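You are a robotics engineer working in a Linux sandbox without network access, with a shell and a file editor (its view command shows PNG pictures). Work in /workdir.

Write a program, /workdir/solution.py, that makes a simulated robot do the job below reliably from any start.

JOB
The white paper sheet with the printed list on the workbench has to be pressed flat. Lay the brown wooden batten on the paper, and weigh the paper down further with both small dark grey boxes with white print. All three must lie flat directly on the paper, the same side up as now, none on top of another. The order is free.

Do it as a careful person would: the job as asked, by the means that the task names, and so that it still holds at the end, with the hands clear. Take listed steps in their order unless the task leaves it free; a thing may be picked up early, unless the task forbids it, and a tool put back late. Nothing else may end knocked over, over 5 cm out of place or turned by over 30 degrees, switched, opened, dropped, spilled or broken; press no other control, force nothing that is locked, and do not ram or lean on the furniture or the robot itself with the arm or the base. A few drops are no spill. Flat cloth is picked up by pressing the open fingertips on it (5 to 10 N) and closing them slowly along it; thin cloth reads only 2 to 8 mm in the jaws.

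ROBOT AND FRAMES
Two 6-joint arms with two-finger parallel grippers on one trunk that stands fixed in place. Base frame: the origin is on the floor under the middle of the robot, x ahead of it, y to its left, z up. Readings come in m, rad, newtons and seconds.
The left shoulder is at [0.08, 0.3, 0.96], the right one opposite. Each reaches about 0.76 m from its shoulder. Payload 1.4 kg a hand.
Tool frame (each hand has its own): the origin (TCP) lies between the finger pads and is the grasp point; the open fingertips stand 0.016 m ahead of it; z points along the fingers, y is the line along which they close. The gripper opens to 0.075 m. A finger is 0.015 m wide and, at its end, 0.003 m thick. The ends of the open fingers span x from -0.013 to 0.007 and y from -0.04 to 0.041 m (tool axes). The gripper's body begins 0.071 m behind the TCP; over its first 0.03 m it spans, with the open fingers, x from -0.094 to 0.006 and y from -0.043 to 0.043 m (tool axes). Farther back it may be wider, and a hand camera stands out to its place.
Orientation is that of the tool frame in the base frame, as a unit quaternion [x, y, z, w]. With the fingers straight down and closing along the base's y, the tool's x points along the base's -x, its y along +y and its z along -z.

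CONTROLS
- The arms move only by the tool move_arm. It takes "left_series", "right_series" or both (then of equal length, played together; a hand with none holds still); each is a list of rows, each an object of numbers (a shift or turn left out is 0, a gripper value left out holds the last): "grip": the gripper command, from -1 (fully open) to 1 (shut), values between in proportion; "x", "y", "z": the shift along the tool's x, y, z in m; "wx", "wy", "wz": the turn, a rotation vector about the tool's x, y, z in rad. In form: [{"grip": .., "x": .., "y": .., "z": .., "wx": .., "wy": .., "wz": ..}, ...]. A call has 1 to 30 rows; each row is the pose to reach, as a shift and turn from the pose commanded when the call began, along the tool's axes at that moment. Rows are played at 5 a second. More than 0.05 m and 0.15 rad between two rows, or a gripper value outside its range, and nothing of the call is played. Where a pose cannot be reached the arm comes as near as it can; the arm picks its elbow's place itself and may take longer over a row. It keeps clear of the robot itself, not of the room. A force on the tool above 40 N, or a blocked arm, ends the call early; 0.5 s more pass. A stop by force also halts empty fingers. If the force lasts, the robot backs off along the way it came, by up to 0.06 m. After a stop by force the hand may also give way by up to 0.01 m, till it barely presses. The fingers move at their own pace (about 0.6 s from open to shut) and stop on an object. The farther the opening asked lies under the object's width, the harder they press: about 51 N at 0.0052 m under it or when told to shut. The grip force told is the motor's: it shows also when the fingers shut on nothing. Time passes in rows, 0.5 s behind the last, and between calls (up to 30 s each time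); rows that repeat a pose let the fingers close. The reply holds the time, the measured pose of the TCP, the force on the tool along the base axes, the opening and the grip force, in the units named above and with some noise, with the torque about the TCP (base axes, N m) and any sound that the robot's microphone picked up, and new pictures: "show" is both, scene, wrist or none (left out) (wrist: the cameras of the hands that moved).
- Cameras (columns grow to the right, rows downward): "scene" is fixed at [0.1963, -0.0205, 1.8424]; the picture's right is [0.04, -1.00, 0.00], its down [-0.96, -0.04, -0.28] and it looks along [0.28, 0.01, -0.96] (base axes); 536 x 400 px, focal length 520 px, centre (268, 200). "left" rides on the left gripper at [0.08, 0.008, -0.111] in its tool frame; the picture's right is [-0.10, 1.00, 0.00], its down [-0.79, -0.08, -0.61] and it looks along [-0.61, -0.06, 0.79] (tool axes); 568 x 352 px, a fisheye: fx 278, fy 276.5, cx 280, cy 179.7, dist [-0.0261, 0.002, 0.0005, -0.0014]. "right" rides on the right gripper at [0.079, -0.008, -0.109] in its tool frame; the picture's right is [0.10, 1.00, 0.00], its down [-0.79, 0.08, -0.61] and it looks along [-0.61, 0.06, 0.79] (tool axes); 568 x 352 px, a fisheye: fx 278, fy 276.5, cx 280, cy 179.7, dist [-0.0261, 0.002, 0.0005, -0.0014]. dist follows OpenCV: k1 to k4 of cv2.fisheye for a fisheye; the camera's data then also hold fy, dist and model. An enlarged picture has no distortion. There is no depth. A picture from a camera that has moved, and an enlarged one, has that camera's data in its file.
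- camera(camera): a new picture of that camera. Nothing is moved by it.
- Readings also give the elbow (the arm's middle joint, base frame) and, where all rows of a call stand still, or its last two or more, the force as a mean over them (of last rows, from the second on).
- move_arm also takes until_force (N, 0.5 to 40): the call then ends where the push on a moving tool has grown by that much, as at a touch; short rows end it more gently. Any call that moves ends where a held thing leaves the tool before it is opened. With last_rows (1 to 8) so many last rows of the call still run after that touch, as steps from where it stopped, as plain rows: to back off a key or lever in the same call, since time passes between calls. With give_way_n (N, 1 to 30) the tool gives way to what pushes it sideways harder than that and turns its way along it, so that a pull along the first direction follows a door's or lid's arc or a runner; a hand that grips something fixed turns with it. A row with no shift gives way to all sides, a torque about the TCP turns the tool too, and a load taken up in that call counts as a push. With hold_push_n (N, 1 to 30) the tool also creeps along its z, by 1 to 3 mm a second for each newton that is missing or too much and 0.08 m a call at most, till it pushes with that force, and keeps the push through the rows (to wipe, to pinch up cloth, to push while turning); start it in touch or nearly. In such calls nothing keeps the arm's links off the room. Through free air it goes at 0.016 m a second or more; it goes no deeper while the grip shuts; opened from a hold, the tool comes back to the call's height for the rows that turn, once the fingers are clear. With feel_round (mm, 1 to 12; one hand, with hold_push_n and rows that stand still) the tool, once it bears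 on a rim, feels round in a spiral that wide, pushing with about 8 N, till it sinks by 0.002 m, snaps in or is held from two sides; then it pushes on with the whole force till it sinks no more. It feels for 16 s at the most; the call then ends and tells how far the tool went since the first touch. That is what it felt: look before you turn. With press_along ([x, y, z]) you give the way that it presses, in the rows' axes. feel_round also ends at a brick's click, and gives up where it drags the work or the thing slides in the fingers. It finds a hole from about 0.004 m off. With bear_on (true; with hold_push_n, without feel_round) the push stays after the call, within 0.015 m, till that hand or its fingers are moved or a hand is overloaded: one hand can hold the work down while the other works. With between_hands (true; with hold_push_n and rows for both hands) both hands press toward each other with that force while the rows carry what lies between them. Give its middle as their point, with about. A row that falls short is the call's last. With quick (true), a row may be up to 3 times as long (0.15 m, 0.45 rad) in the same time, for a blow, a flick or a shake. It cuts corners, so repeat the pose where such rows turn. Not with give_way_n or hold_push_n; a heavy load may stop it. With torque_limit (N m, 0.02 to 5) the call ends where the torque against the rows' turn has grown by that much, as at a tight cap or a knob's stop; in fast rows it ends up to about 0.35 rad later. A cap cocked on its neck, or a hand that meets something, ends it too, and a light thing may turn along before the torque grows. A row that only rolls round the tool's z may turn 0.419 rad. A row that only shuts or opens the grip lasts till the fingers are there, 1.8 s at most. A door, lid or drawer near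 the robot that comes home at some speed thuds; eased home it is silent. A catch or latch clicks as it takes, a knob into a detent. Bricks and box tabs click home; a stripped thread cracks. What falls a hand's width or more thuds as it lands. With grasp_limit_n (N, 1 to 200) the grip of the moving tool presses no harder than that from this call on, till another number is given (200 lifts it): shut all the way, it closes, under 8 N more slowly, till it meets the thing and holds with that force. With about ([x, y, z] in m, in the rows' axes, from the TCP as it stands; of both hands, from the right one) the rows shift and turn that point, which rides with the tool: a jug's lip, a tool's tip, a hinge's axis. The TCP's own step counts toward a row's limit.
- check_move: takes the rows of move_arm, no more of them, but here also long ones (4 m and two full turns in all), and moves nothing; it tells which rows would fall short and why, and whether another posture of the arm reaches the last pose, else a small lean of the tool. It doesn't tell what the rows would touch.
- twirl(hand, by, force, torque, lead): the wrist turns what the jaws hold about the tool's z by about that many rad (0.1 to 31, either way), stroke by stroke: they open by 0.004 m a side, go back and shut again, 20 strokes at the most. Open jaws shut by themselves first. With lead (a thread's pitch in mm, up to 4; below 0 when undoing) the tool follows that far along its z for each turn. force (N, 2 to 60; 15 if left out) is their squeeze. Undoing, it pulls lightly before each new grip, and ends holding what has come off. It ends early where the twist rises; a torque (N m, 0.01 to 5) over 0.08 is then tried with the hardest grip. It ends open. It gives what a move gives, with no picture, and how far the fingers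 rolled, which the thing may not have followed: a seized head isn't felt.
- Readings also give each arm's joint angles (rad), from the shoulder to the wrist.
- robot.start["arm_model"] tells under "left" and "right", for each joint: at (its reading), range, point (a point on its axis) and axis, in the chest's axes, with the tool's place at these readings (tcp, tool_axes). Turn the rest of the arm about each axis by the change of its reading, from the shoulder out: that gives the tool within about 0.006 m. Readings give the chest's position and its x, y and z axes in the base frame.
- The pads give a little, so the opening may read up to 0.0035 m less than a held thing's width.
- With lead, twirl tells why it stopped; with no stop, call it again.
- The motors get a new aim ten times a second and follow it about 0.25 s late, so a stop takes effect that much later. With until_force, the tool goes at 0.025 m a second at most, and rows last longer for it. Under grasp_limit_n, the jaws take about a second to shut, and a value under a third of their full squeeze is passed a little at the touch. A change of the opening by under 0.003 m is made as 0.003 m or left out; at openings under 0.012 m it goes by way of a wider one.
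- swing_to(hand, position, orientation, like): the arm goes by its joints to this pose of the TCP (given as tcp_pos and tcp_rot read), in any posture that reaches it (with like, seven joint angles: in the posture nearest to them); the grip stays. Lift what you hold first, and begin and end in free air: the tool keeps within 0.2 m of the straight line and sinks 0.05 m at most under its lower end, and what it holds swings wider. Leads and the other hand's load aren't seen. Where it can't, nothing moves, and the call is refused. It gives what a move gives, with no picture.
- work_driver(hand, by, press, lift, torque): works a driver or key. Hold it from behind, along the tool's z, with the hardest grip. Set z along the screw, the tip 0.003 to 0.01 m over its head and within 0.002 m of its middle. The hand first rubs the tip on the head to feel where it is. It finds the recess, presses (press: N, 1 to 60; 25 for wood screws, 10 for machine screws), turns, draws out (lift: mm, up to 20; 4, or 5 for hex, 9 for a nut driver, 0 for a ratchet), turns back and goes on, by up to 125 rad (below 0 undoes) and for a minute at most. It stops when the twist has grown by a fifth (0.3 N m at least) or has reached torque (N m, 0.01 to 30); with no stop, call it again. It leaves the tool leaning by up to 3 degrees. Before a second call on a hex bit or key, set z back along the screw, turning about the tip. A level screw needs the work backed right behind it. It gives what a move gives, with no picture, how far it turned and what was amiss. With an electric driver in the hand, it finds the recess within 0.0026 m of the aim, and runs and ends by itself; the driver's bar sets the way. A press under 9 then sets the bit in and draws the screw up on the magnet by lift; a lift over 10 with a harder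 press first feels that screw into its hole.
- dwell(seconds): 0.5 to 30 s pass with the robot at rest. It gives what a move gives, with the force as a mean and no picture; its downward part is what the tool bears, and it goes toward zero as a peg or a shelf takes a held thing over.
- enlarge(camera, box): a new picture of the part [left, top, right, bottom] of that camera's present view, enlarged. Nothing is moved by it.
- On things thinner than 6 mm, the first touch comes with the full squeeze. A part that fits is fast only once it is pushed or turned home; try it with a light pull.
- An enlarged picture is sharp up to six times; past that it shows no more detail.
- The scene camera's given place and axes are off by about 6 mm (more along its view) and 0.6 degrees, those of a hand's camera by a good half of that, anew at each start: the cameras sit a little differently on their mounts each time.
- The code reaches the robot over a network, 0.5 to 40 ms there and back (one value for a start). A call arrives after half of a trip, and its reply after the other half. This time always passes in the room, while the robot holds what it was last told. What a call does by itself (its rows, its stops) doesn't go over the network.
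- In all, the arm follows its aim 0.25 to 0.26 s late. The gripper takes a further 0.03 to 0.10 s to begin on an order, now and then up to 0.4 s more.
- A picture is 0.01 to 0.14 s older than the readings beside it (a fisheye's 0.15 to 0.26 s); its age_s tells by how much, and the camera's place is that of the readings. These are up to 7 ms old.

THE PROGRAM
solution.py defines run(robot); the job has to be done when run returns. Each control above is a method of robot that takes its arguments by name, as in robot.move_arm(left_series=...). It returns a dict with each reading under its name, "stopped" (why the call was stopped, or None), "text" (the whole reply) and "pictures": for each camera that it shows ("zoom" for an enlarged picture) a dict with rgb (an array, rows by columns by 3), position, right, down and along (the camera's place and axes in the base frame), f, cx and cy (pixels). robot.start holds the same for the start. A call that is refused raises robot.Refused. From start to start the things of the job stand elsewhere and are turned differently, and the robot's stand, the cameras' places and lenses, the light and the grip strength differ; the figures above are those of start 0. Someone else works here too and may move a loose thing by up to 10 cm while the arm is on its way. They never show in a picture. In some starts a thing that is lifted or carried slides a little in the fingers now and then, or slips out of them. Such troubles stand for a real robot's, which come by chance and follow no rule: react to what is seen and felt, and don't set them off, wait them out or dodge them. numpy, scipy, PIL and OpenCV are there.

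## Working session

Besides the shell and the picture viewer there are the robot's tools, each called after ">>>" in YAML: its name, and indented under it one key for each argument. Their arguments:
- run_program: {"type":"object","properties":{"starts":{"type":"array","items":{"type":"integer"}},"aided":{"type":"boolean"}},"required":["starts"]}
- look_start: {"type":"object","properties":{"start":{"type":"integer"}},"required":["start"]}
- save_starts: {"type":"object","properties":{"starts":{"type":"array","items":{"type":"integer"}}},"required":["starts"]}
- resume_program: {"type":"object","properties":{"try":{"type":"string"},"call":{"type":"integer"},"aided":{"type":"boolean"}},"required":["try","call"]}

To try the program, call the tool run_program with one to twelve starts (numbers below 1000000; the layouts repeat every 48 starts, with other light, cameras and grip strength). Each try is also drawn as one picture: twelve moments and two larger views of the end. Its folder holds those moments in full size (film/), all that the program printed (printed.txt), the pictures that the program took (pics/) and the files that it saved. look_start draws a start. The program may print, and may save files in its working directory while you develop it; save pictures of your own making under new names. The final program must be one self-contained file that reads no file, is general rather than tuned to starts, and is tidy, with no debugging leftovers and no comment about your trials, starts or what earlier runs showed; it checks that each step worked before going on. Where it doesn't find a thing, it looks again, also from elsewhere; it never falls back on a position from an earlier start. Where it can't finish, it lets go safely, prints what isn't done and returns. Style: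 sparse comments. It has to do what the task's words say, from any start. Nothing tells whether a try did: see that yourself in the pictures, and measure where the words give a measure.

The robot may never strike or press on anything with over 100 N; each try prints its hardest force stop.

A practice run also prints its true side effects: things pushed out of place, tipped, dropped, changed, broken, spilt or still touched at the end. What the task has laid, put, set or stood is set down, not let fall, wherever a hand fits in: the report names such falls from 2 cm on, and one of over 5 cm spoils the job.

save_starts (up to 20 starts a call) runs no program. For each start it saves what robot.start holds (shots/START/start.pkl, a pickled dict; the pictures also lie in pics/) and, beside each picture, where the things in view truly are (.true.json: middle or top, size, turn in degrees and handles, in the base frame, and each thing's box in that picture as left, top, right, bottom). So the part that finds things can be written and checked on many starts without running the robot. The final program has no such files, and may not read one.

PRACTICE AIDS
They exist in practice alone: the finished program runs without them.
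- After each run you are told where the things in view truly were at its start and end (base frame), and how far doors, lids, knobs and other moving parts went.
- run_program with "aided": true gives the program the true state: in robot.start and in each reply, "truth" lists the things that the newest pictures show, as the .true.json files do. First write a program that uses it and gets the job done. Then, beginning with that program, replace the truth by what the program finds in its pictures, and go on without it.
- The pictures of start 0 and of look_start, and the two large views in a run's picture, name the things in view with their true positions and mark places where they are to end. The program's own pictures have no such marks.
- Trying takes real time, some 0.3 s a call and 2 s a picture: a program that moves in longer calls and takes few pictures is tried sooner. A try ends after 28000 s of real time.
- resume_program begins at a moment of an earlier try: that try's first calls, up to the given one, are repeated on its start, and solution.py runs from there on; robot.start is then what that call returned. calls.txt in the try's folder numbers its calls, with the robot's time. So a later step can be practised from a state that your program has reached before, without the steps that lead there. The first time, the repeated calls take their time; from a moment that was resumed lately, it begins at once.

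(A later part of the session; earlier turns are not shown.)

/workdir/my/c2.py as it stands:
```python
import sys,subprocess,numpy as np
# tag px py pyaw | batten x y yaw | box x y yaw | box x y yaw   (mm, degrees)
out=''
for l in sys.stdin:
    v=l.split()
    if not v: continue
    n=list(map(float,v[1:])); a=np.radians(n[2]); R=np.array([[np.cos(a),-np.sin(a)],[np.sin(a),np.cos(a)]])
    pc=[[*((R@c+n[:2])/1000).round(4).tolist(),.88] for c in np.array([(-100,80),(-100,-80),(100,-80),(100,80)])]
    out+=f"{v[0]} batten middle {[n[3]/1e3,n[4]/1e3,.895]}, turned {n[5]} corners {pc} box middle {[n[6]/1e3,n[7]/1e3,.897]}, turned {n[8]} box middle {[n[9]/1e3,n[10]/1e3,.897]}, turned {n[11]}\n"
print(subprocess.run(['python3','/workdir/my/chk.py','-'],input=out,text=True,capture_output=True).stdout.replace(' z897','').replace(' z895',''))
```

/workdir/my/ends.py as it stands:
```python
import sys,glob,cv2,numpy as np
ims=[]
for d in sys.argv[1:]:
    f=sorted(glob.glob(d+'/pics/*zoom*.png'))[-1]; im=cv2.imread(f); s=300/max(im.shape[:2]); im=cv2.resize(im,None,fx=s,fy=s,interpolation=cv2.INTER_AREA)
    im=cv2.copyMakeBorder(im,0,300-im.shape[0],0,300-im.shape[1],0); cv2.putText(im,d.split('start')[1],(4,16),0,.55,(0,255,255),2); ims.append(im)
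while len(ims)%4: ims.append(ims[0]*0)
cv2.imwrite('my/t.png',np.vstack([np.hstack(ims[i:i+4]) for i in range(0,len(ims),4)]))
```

View /workdir/my/t.png

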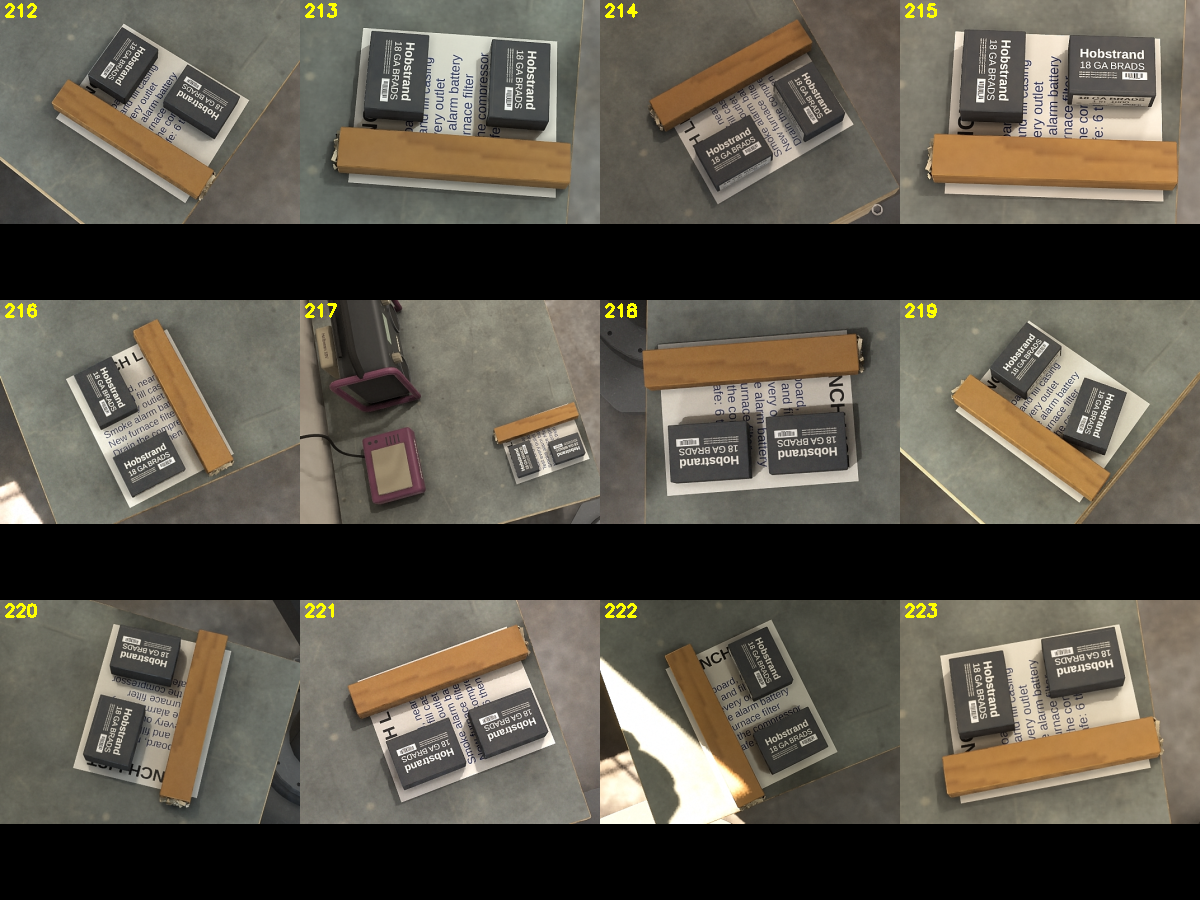

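>>> run_program:
  starts: [224,225,226,227,228,229,230,231,232,233,234,235]
  aided: false

```text
start 224: the program ran to its end; ended at 198 s after 77 calls; force stops 0; side effects: none; picture: runs/028_start224/film.png
truly, at the start (base frame, m): rough batten middle [0.584, -0.107, 0.895], turned -132.0 degrees; punch list middle [0.402, -0.051, 0.881], its own corners [[0.276, -0.074, 0.88], [0.396, -0.179, 0.88], [0.528, -0.028, 0.88], [0.407, 0.077, 0.88]], 100% lying open; one-inch brad box middle [0.612, -0.332, 0.897], turned 172.0 degrees; one-inch brad box middle [0.532, 0.147, 0.897], turned 60.0 degrees; battery charger middle [0.7, 0.191, 0.904], turned -45.0 degrees; battery charger cord middle [0.803, 0.217, 1.001]
truly, at the end (base frame, m): rough batten middle [0.363, -0.016, 0.895], turned -131.0 degrees; punch list middle [0.402, -0.051, 0.88], its own corners [[0.276, -0.074, 0.88], [0.396, -0.179, 0.88], [0.528, -0.028, 0.88], [0.407, 0.077, 0.88]], 100% lying open; one-inch brad box middle [0.461, -0.041, 0.897], turned -131.0 degrees; one-inch brad box middle [0.381, -0.111, 0.897], turned -40.0 degrees; battery charger middle [0.7, 0.191, 0.904], turned -45.0 degrees
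truly, parts that move: radio volume knob turns from 0 (shut) to 240 (open) degrees: 0 at the start, 0 to 0 on the way, 0 at the end; radio tuning knob turns from 0 (shut) to 240 (open) degrees: 60 at the start, 60 to 60 on the way, 60 at the end; radio aerial turns from 0 (shut) to 90 (open) degrees: -0 at the start, -0 to -0 on the way, -0 at the end; outlet reset button slides from 0 (shut) to 3 (open) mm: -0 at the start, -0 to -0 on the way, -0 at the end; outlet test button slides from 0 (shut) to 3 (open) mm: -0 at the start, -0 to -0 on the way, -0 at the end
The batten and both boxes lie on the paper.

start 225: the program ran to its end; ended at 328 s after 120 calls; force stops 0; side effects: none; picture: runs/028_start225/film.png
truly, at the start (base frame, m): rough batten middle [0.532, -0.205, 0.895], turned -144.0 degrees; punch list middle [0.402, -0.051, 0.881], its own corners [[0.276, -0.074, 0.88], [0.396, -0.179, 0.88], [0.528, -0.028, 0.88], [0.407, 0.077, 0.88]], 100% lying open; one-inch brad box middle [0.733, -0.192, 0.897], turned 79.0 degrees; one-inch brad box middle [0.479, 0.172, 0.897], turned -15.0 degrees; battery charger middle [0.7, 0.191, 0.904], turned -45.0 degrees; battery charger cord middle [0.803, 0.217, 1.001]
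truly, at the end (base frame, m): rough batten middle [0.361, -0.016, 0.895], turned -131.0 degrees; punch list middle [0.402, -0.051, 0.88], its own corners [[0.276, -0.074, 0.88], [0.397, -0.179, 0.88], [0.528, -0.028, 0.88], [0.407, 0.077, 0.88]], 100% lying open; one-inch brad box middle [0.4, -0.113, 0.897], turned 48.0 degrees; one-inch brad box middle [0.461, -0.022, 0.897], turned -41.0 degrees; battery charger middle [0.7, 0.191, 0.904], turned -45.0 degrees
truly, parts that move: radio volume knob turns from 0 (shut) to 240 (open) degrees: 0 at the start, 0 to 0 on the way, 0 at the end; radio tuning knob turns from 0 (shut) to 240 (open) degrees: 60 at the start, 60 to 60 on the way, 60 at the end; moisture meter button slides from 0 (shut) to 3 (open) mm: -0 at the start, -0 to -0 on the way, -0 at the end; radio aerial turns from 0 (shut) to 90 (open) degrees: -0 at the start, -0 to -0 on the way, -0 at the end; outlet reset button slides from 0 (shut) to 3 (open) mm: -0 at the start, -0 to -0 on the way, -0 at the end; outlet test button slides from 0 (shut) to 3 (open) mm: -0 at the start, -0 to -0 on the way, -0 at the end
The batten and both boxes lie on the paper.

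start 226: the program ran to its end; ended at 208 s after 81 calls; force stops 0; side effects: none; picture: runs/028_start226/film.png
truly, at the start (base frame, m): rough batten middle [0.55, -0.11, 0.895], turned 26.0 degrees; punch list middle [0.402, -0.051, 0.881], its own corners [[0.276, -0.074, 0.88], [0.396, -0.179, 0.88], [0.528, -0.028, 0.88], [0.407, 0.077, 0.88]], 100% lying open; one-inch brad box middle [0.607, -0.253, 0.897], turned 39.0 degrees; one-inch brad box middle [0.526, 0.168, 0.897], turned 177.0 degrees; battery charger middle [0.7, 0.191, 0.904], turned -45.0 degrees; battery charger cord middle [0.803, 0.217, 1.001]
truly, at the end (base frame, m): rough batten middle [0.361, -0.019, 0.895], turned 49.0 degrees; punch list middle [0.402, -0.051, 0.88], its own corners [[0.276, -0.074, 0.88], [0.396, -0.179, 0.88], [0.528, -0.028, 0.88], [0.407, 0.077, 0.88]], 100% lying open; one-inch brad box middle [0.471, -0.035, 0.897], turned 49.0 degrees; one-inch brad box middle [0.384, -0.114, 0.897], turned 140.0 degrees; battery charger middle [0.7, 0.191, 0.904], turned -45.0 degrees
truly, parts that move: radio volume knob turns from 0 (shut) to 240 (open) degrees: 0 at the start, 0 to 0 on the way, 0 at the end; radio tuning knob turns from 0 (shut) to 240 (open) degrees: 60 at the start, 60 to 60 on the way, 60 at the end; radio aerial turns from 0 (shut) to 90 (open) degrees: -0 at the start, -0 to -0 on the way, -0 at the end; moisture meter button slides from 0 (shut) to 3 (open) mm: -0 at the start, -0 to -0 on the way, -0 at the end
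Trying anew: the box is not where it was
The batten and both boxes lie on the paper.

start 227: the program ran to its end; ended at 240 s after 92 calls; force stops 0; side effects: none; picture: runs/028_start227/film.png
truly, at the start (base frame, m): rough batten middle [0.6, 0.043, 0.895], turned -139.0 degrees; punch list middle [0.402, 0.02, 0.881], its own corners [[0.276, -0.003, 0.88], [0.396, -0.108, 0.88], [0.528, 0.043, 0.88], [0.407, 0.148, 0.88]], 100% lying open; one-inch brad box middle [0.602, -0.132, 0.897], turned 84.0 degrees; one-inch brad box middle [0.571, 0.173, 0.897], turned 38.0 degrees; battery charger middle [0.7, 0.262, 0.904], turned -45.0 degrees
truly, at the end (base frame, m): rough batten middle [0.363, 0.053, 0.895], turned -131.0 degrees; punch list middle [0.402, 0.02, 0.88], its own corners [[0.276, -0.003, 0.88], [0.396, -0.108, 0.88], [0.528, 0.043, 0.88], [0.407, 0.148, 0.88]], 100% lying open; one-inch brad box middle [0.397, -0.043, 0.897], turned 49.0 degrees; one-inch brad box middle [0.463, 0.046, 0.897], turned -42.0 degrees; battery charger middle [0.7, 0.262, 0.904], turned -45.0 degrees
truly, parts that move: radio volume knob turns from 0 (shut) to 240 (open) degrees: 0 at the start, 0 to 0 on the way, 0 at the end; radio tuning knob turns from 0 (shut) to 240 (open) degrees: 60 at the start, 60 to 60 on the way, 60 at the end; radio aerial turns from 0 (shut) to 90 (open) degrees: -0 at the start, -0 to -0 on the way, -0 at the end; outlet reset button slides from 0 (shut) to 3 (open) mm: -0 at the start, -0 to -0 on the way, -0 at the end; outlet test button slides from 0 (shut) to 3 (open) mm: -0 at the start, -0 to -0 on the way, -0 at the end
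The batten and both boxes lie on the paper.

start 228: the program ran to its end; ended at 840 s after 286 calls; force stops 0; side effects: none; picture: runs/028_start228/film.png
truly, at the start (base frame, m): rough batten middle [0.719, -0.177, 0.895], turned 49.0 degrees; punch list middle [0.598, 0.03, 0.881], its own corners [[0.493, 0.103, 0.88], [0.504, -0.057, 0.88], [0.703, -0.043, 0.88], [0.692, 0.117, 0.88]], 100% lying open; one-inch brad box middle [0.556, -0.2, 0.897], turned -108.0 degrees; one-inch brad box middle [0.796, 0.155, 0.897], turned 58.0 degrees; moisture meter button middle [0.727, -0.59, 0.909], slid to -0.0 (shut 0.0, open 0.003); moisture meter middle [0.747, -0.59, 0.893], turned -90.0 degrees
truly, at the end (base frame, m): rough batten middle [0.599, 0.079, 0.895], turned 5.0 degrees; punch list middle [0.601, 0.03, 0.88], its own corners [[0.495, 0.101, 0.88], [0.508, -0.058, 0.88], [0.707, -0.042, 0.88], [0.694, 0.118, 0.88]], 100% lying open; one-inch brad box middle [0.551, -0.011, 0.897], turned -176.0 degrees; one-inch brad box middle [0.646, 0.003, 0.897], turned 19.0 degrees
truly, parts that move: moisture meter button slides from 0 (shut) to 3 (open) mm: -0 at the start, -0 to -0 on the way, -0 at the end; radio volume knob turns from 0 (shut) to 240 (open) degrees: 0 at the start, 0 to 0 on the way, 0 at the end; radio tuning knob turns from 0 (shut) to 240 (open) degrees: 60 at the start, 60 to 60 on the way, 60 at the end; radio aerial turns from 0 (shut) to 90 (open) degrees: -0 at the start, -0 to -0 on the way, -0 at the end; outlet reset button slides from 0 (shut) to 3 (open) mm: -0 at the start, -0 to -0 on the way, -0 at the end
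Trying anew: the batten is not where it was
The batten and both boxes lie on the paper.

start 229: the program ran to its end; ended at 349 s after 130 calls; force stops 0; side effects: none; picture: runs/028_start229/film.png
truly, at the start (base frame, m): rough batten middle [0.658, -0.059, 0.895], turned 125.0 degrees; punch list middle [0.402, -0.051, 0.881], its own corners [[0.276, -0.074, 0.88], [0.396, -0.179, 0.88], [0.528, -0.028, 0.88], [0.407, 0.077, 0.88]], 100% lying open; one-inch brad box middle [0.699, -0.256, 0.897], turned 122.0 degrees; one-inch brad box middle [0.548, 0.254, 0.897], turned 91.0 degrees; battery charger middle [0.7, 0.191, 0.904], turned -45.0 degrees; battery charger cord middle [0.803, 0.217, 1.001]
truly, at the end (base frame, m): rough batten middle [0.439, -0.084, 0.895], turned -131.0 degrees; punch list middle [0.402, -0.051, 0.88], its own corners [[0.276, -0.074, 0.88], [0.396, -0.179, 0.88], [0.528, -0.028, 0.88], [0.407, 0.077, 0.88]], 100% lying open; one-inch brad box middle [0.339, -0.063, 0.897], turned -131.0 degrees; one-inch brad box middle [0.416, 0.016, 0.897], turned 140.0 degrees; battery charger middle [0.7, 0.191, 0.904], turned -45.0 degrees
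truly, parts that move: outlet reset button slides from 0 (shut) to 3 (open) mm: -0 at the start, -0 to -0 on the way, -0 at the end; outlet test button slides from 0 (shut) to 3 (open) mm: -0 at the start, -0 to -0 on the way, -0 at the end; radio volume knob turns from 0 (shut) to 240 (open) degrees: 0 at the start, 0 to 0 on the way, 0 at the end; radio tuning knob turns from 0 (shut) to 240 (open) degrees: 60 at the start, 60 to 60 on the way, 60 at the end; moisture meter button slides from 0 (shut) to 3 (open) mm: -0 at the start, -0 to -0 on the way, -0 at the end; radio aerial turns from 0 (shut) to 90 (open) degrees: -0 at the start, -0 to -0 on the way, -0 at the end; laser measure button slides from 0 (shut) to 3 (open) mm: -0 at the start, -0 to -0 on the way, -0 at the end
The batten and both boxes lie on the paper.

start 230: the program ran to its end; ended at 284 s after 104 calls; force stops 0; side effects: none; picture: runs/028_start230/film.png
truly, at the start (base frame, m): rough batten middle [0.684, -0.184, 0.895], turned -82.0 degrees; punch list middle [0.437, -0.086, 0.881], its own corners [[0.311, -0.109, 0.88], [0.432, -0.214, 0.88], [0.563, -0.063, 0.88], [0.442, 0.042, 0.88]], 100% lying open; one-inch brad box middle [0.53, -0.291, 0.897], turned 153.0 degrees; one-inch brad box middle [0.596, 0.121, 0.897], turned 127.0 degrees; battery charger middle [0.735, 0.156, 0.904], turned -45.0 degrees
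truly, at the end (base frame, m): rough batten middle [0.475, -0.121, 0.895], turned 48.0 degrees; punch list middle [0.437, -0.087, 0.88], its own corners [[0.311, -0.109, 0.88], [0.431, -0.215, 0.88], [0.563, -0.064, 0.88], [0.443, 0.041, 0.88]], 100% lying open; one-inch brad box middle [0.374, -0.112, 0.897], turned 139.0 degrees; one-inch brad box middle [0.456, -0.022, 0.897], turned 139.0 degrees
truly, parts that move: radio volume knob turns from 0 (shut) to 240 (open) degrees: 0 at the start, 0 to 0 on the way, 0 at the end; radio tuning knob turns from 0 (shut) to 240 (open) degrees: 60 at the start, 60 to 60 on the way, 60 at the end; outlet reset button slides from 0 (shut) to 3 (open) mm: -0 at the start, -0 to -0 on the way, -0 at the end; outlet test button slides from 0 (shut) to 3 (open) mm: -0 at the start, -0 to -0 on the way, -0 at the end; radio aerial turns from 0 (shut) to 90 (open) degrees: -0 at the start, -0 to -0 on the way, -0 at the end; moisture meter button slides from 0 (shut) to 3 (open) mm: -0 at the start, -0 to -0 on the way, -0 at the end
The batten and both boxes lie on the paper.

start 231: the program ran to its end; ended at 382 s after 145 calls; force stops 0; side effects: none; picture: runs/028_start231/film.png
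truly, at the start (base frame, m): rough batten middle [0.567, -0.032, 0.895], turned 174.0 degrees; punch list middle [0.598, 0.13, 0.881], its own corners [[0.493, 0.203, 0.88], [0.504, 0.043, 0.88], [0.703, 0.057, 0.88], [0.692, 0.217, 0.88]], 100% lying open; one-inch brad box middle [0.691, -0.224, 0.897], turned 177.0 degrees; one-inch brad box middle [0.781, -0.002, 0.897], turned 160.0 degrees; moisture meter button middle [0.692, -0.521, 0.909], slid to -0.0 (shut 0.0, open 0.003); moisture meter middle [0.712, -0.521, 0.893], turned -90.0 degrees; laser measure button middle [0.706, -0.62, 0.911], slid to -0.0 (shut 0.0, open 0.003)
truly, at the end (base frame, m): rough batten middle [0.594, 0.18, 0.895], turned -176.0 degrees; punch list middle [0.598, 0.13, 0.88], its own corners [[0.493, 0.203, 0.88], [0.504, 0.043, 0.88], [0.703, 0.057, 0.88], [0.692, 0.217, 0.88]], 100% lying open; one-inch brad box middle [0.54, 0.097, 0.897], turned 95.0 degrees; one-inch brad box middle [0.637, 0.108, 0.897], turned -146.0 degrees
truly, parts that move: moisture meter button slides from 0 (shut) to 3 (open) mm: -0 at the start, -0 to -0 on the way, -0 at the end; laser measure button slides from 0 (shut) to 3 (open) mm: -0 at the start, -0 to -0 on the way, -0 at the end; radio volume knob turns from 0 (shut) to 240 (open) degrees: 0 at the start, 0 to 0 on the way, 0 at the end; radio tuning knob turns from 0 (shut) to 240 (open) degrees: 60 at the start, 60 to 60 on the way, 60 at the end; radio aerial turns from 0 (shut) to 90 (open) degrees: -0 at the start, -0 to -0 on the way, -0 at the end
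The batten and both boxes lie on the paper.

start 232: the program ran to its end; ended at 255 s after 102 calls; force stops 0; side effects: none; picture: runs/028_start232/film.png
truly, at the start (base frame, m): rough batten middle [0.626, -0.039, 0.895], turned 45.0 degrees; punch list middle [0.402, -0.051, 0.881], its own corners [[0.276, -0.074, 0.88], [0.396, -0.179, 0.88], [0.528, -0.028, 0.88], [0.407, 0.077, 0.88]], 100% lying open; one-inch brad box middle [0.623, -0.21, 0.897], turned 18.0 degrees; one-inch brad box middle [0.519, 0.075, 0.897], turned 126.0 degrees; battery charger middle [0.7, 0.191, 0.904], turned -45.0 degrees; battery charger cord middle [0.803, 0.217, 1.001]
truly, at the end (base frame, m): rough batten middle [0.361, -0.016, 0.895], turned 50.0 degrees; punch list middle [0.402, -0.051, 0.88], its own corners [[0.276, -0.074, 0.88], [0.397, -0.179, 0.88], [0.528, -0.028, 0.88], [0.407, 0.077, 0.88]], 100% lying open; one-inch brad box middle [0.466, -0.038, 0.897], turned 49.0 degrees; one-inch brad box middle [0.384, -0.113, 0.897], turned 140.0 degrees; battery charger middle [0.7, 0.191, 0.904], turned -45.0 degrees
truly, parts that move: radio volume knob turns from 0 (shut) to 240 (open) degrees: 0 at the start, 0 to 0 on the way, 0 at the end; radio tuning knob turns from 0 (shut) to 240 (open) degrees: 60 at the start, 60 to 60 on the way, 60 at the end; radio aerial turns from 0 (shut) to 90 (open) degrees: -0 at the start, -0 to -0 on the way, -0 at the end; outlet reset button slides from 0 (shut) to 3 (open) mm: -0 at the start, -0 to -0 on the way, -0 at the end; outlet test button slides from 0 (shut) to 3 (open) mm: -0 at the start, -0 to -0 on the way, -0 at the end
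Trying anew: stopped in row 6 (right hand): the held thing left the tool; the commanded pose is now the measured one
Trying anew: the box is not where it was
The batten and both boxes lie on the paper.

start 233: the program ran to its end; ended at 255 s after 98 calls; force stops 0; side effects: none; picture: runs/028_start233/film.png
truly, at the start (base frame, m): rough batten middle [0.562, -0.056, 0.895], turned -32.0 degrees; punch list middle [0.402, -0.122, 0.881], its own corners [[0.276, -0.145, 0.88], [0.396, -0.25, 0.88], [0.528, -0.099, 0.88], [0.407, 0.006, 0.88]], 100% lying open; one-inch brad box middle [0.585, -0.294, 0.897], turned -54.0 degrees; one-inch brad box middle [0.506, 0.15, 0.897], turned -149.0 degrees; battery charger middle [0.7, 0.12, 0.904], turned -45.0 degrees; battery charger cord middle [0.803, 0.146, 1.001]
truly, at the end (base frame, m): rough batten middle [0.439, -0.157, 0.895], turned 49.0 degrees; punch list middle [0.401, -0.121, 0.88], its own corners [[0.275, -0.144, 0.88], [0.395, -0.249, 0.88], [0.527, -0.099, 0.88], [0.407, 0.006, 0.88]], 100% lying open; one-inch brad box middle [0.337, -0.134, 0.897], turned 49.0 degrees; one-inch brad box middle [0.42, -0.055, 0.897], turned 139.0 degrees
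truly, parts that move: radio volume knob turns from 0 (shut) to 240 (open) degrees: 0 at the start, 0 to 0 on the way, 0 at the end; radio aerial turns from 0 (shut) to 90 (open) degrees: -0 at the start, -0 to -0 on the way, -0 at the end; radio tuning knob turns from 0 (shut) to 240 (open) degrees: 60 at the start, 60 to 60 on the way, 60 at the end; outlet reset button slides from 0 (shut) to 3 (open) mm: -0 at the start, -0 to -0 on the way, -0 at the end; outlet test button slides from 0 (shut) to 3 (open) mm: -0 at the start, -0 to -0 on the way, -0 at the end
Trying anew: stopped in row 19 (left hand): the held thing left the tool; the commanded pose is now the measured one
The batten and both boxes lie on the paper.

start 234: the program ran to its end; ended at 244 s after 90 calls; force stops 0; side effects: none; picture: runs/028_start234/film.png
truly, at the start (base frame, m): rough batten middle [0.57, -0.096, 0.895], turned 48.0 degrees; punch list middle [0.437, -0.016, 0.881], its own corners [[0.311, -0.039, 0.88], [0.432, -0.143, 0.88], [0.563, 0.007, 0.88], [0.442, 0.112, 0.88]], 100% lying open; one-inch brad box middle [0.682, -0.112, 0.897], turned 123.0 degrees; one-inch brad box middle [0.484, 0.207, 0.897], turned 160.0 degrees; battery charger middle [0.735, 0.226, 0.904], turned -45.0 degrees
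truly, at the end (base frame, m): rough batten middle [0.397, 0.016, 0.895], turned 49.0 degrees; punch list middle [0.437, -0.016, 0.88], its own corners [[0.311, -0.038, 0.88], [0.432, -0.143, 0.88], [0.563, 0.007, 0.88], [0.442, 0.112, 0.88]], 100% lying open; one-inch brad box middle [0.418, -0.073, 0.897], turned 138.0 degrees; one-inch brad box middle [0.494, 0.015, 0.897], turned 139.0 degrees
truly, parts that move: radio volume knob turns from 0 (shut) to 240 (open) degrees: 0 at the start, 0 to 0 on the way, 0 at the end; radio tuning knob turns from 0 (shut) to 240 (open) degrees: 60 at the start, 60 to 60 on the way, 60 at the end; radio aerial turns from 0 (shut) to 90 (open) degrees: -0 at the start, -0 to -0 on the way, -0 at the end; outlet reset button slides from 0 (shut) to 3 (open) mm: -0 at the start, -0 to -0 on the way, -0 at the end; outlet test button slides from 0 (shut) to 3 (open) mm: -0 at the start, -0 to -0 on the way, -0 at the end
The batten and both boxes lie on the paper.

start 235: the program ran to its end; ended at 222 s after 94 calls; force stops 0; side effects: none; picture: runs/028_start235/film.png
truly, at the start (base frame, m): rough batten middle [0.506, -0.183, 0.895], turned -123.0 degrees; punch list middle [0.402, -0.051, 0.881], its own corners [[0.276, -0.074, 0.88], [0.396, -0.179, 0.88], [0.528, -0.028, 0.88], [0.407, 0.077, 0.88]], 100% lying open; one-inch brad box middle [0.537, -0.301, 0.897], turned 18.0 degrees; one-inch brad box middle [0.617, 0.089, 0.897], turned 153.0 degrees; battery charger middle [0.7, 0.191, 0.904], turned -45.0 degrees; battery charger cord middle [0.803, 0.217, 1.001]
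truly, at the end (base frame, m): rough batten middle [0.367, -0.018, 0.895], turned -131.0 degrees; punch list middle [0.402, -0.051, 0.88], its own corners [[0.276, -0.074, 0.88], [0.396, -0.179, 0.88], [0.528, -0.028, 0.88], [0.407, 0.077, 0.88]], 100% lying open; one-inch brad box middle [0.396, -0.118, 0.897], turned 48.0 degrees; one-inch brad box middle [0.454, -0.019, 0.897], turned 139.0 degrees; battery charger middle [0.7, 0.191, 0.904], turned -45.0 degrees
truly, parts that move: radio volume knob turns from 0 (shut) to 240 (open) degrees: 0 at the start, 0 to 0 on the way, 0 at the end; radio tuning knob turns from 0 (shut) to 240 (open) degrees: 60 at the start, 60 to 60 on the way, 60 at the end; outlet reset button slides from 0 (shut) to 3 (open) mm: -0 at the start, -0 to -0 on the way, -0 at the end; outlet test button slides from 0 (shut) to 3 (open) mm: -0 at the start, -0 to -0 on the way, -0 at the end; radio aerial turns from 0 (shut) to 90 (open) degrees: -0 at the start, -0 to -0 on the way, -0 at the end
The batten and both boxes lie on the paper.
```

```bash
cd /workdir && python3 my/c2.py <<'EOF'
224 402 -51 49 363 -16 -131 461 -41 -131 381 -111 -40
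225 402 -51 49 361 -16 -131 400 -113 48 461 -22 -41
226 402 -51 49 361 -19 49 471 -35 49 384 -114 140
227 402 20 49 363 53 -131 397 -43 49 463 46 -42
228 601 30 4.7 599 79 5 551 -11 -176 646 3 19
229 402 -51 49 439 -84 -131 339 -63 -131 416 16 140
230 437 -87 48.8 475 -121 48 374 -112 139 456 -22 139
231 598 130 4 594 180 -176 540 97 95 637 108 -146
232 402 -51 49 361 -16 50 466 -38 49 384 -113 140
233 401 -121 48.7 439 -157 49 337 -134 49 420 -55 139
234 437 -16 49 397 16 49 418 -73 138 494 15 139
235 402 -51 49 367 -18 -131 396 -118 48 454 -19 139
EOF
python3 my/ends.py runs/028_*
```

```text
224 OK  ten in by -11,9; box in by 14,13; box in by 11,16 gaps [42, 16, 36]
225 OK  ten in by -10,7; box in by 11,11; box in by 10,15 gaps [44, 20, 39]
226 OK  ten in by -13,9; box in by 3,9; box in by 11,12 gaps [46, 20, 47]
227 OK  ten in by -11,10; box in by 9,13; box in by 11,11 gaps [41, 21, 41]
228 OK  ten in by -12,11; box in by 6,14; box in by 11,11 gaps [37, 23, 10]
229 OK  ten in by -11,11; box in by 10,11; box in by 11,6 gaps [41, 23, 41]
230 OK  ten in by -11,8; box in by 11,9; box in by 9,11 gaps [22, 21, 64]
231 OK  ten in by -10,11; box in by 10,11; box in by 13,10 gaps [20, 11, 20]
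232 OK  ten in by -11,5; box in by 8,11; box in by 12,12 gaps [46, 21, 41]
233 OK  ten in by -12,8; box in by 8,11; box in by 9,11 gaps [44, 22, 45]
234 OK  ten in by -12,10; box in by 15,16; box in by 10,17 gaps [15, 15, 58]
235 OK  ten in by -12,13; box in by 5,11; box in by 13,22 gaps [39, 7, 43]
```

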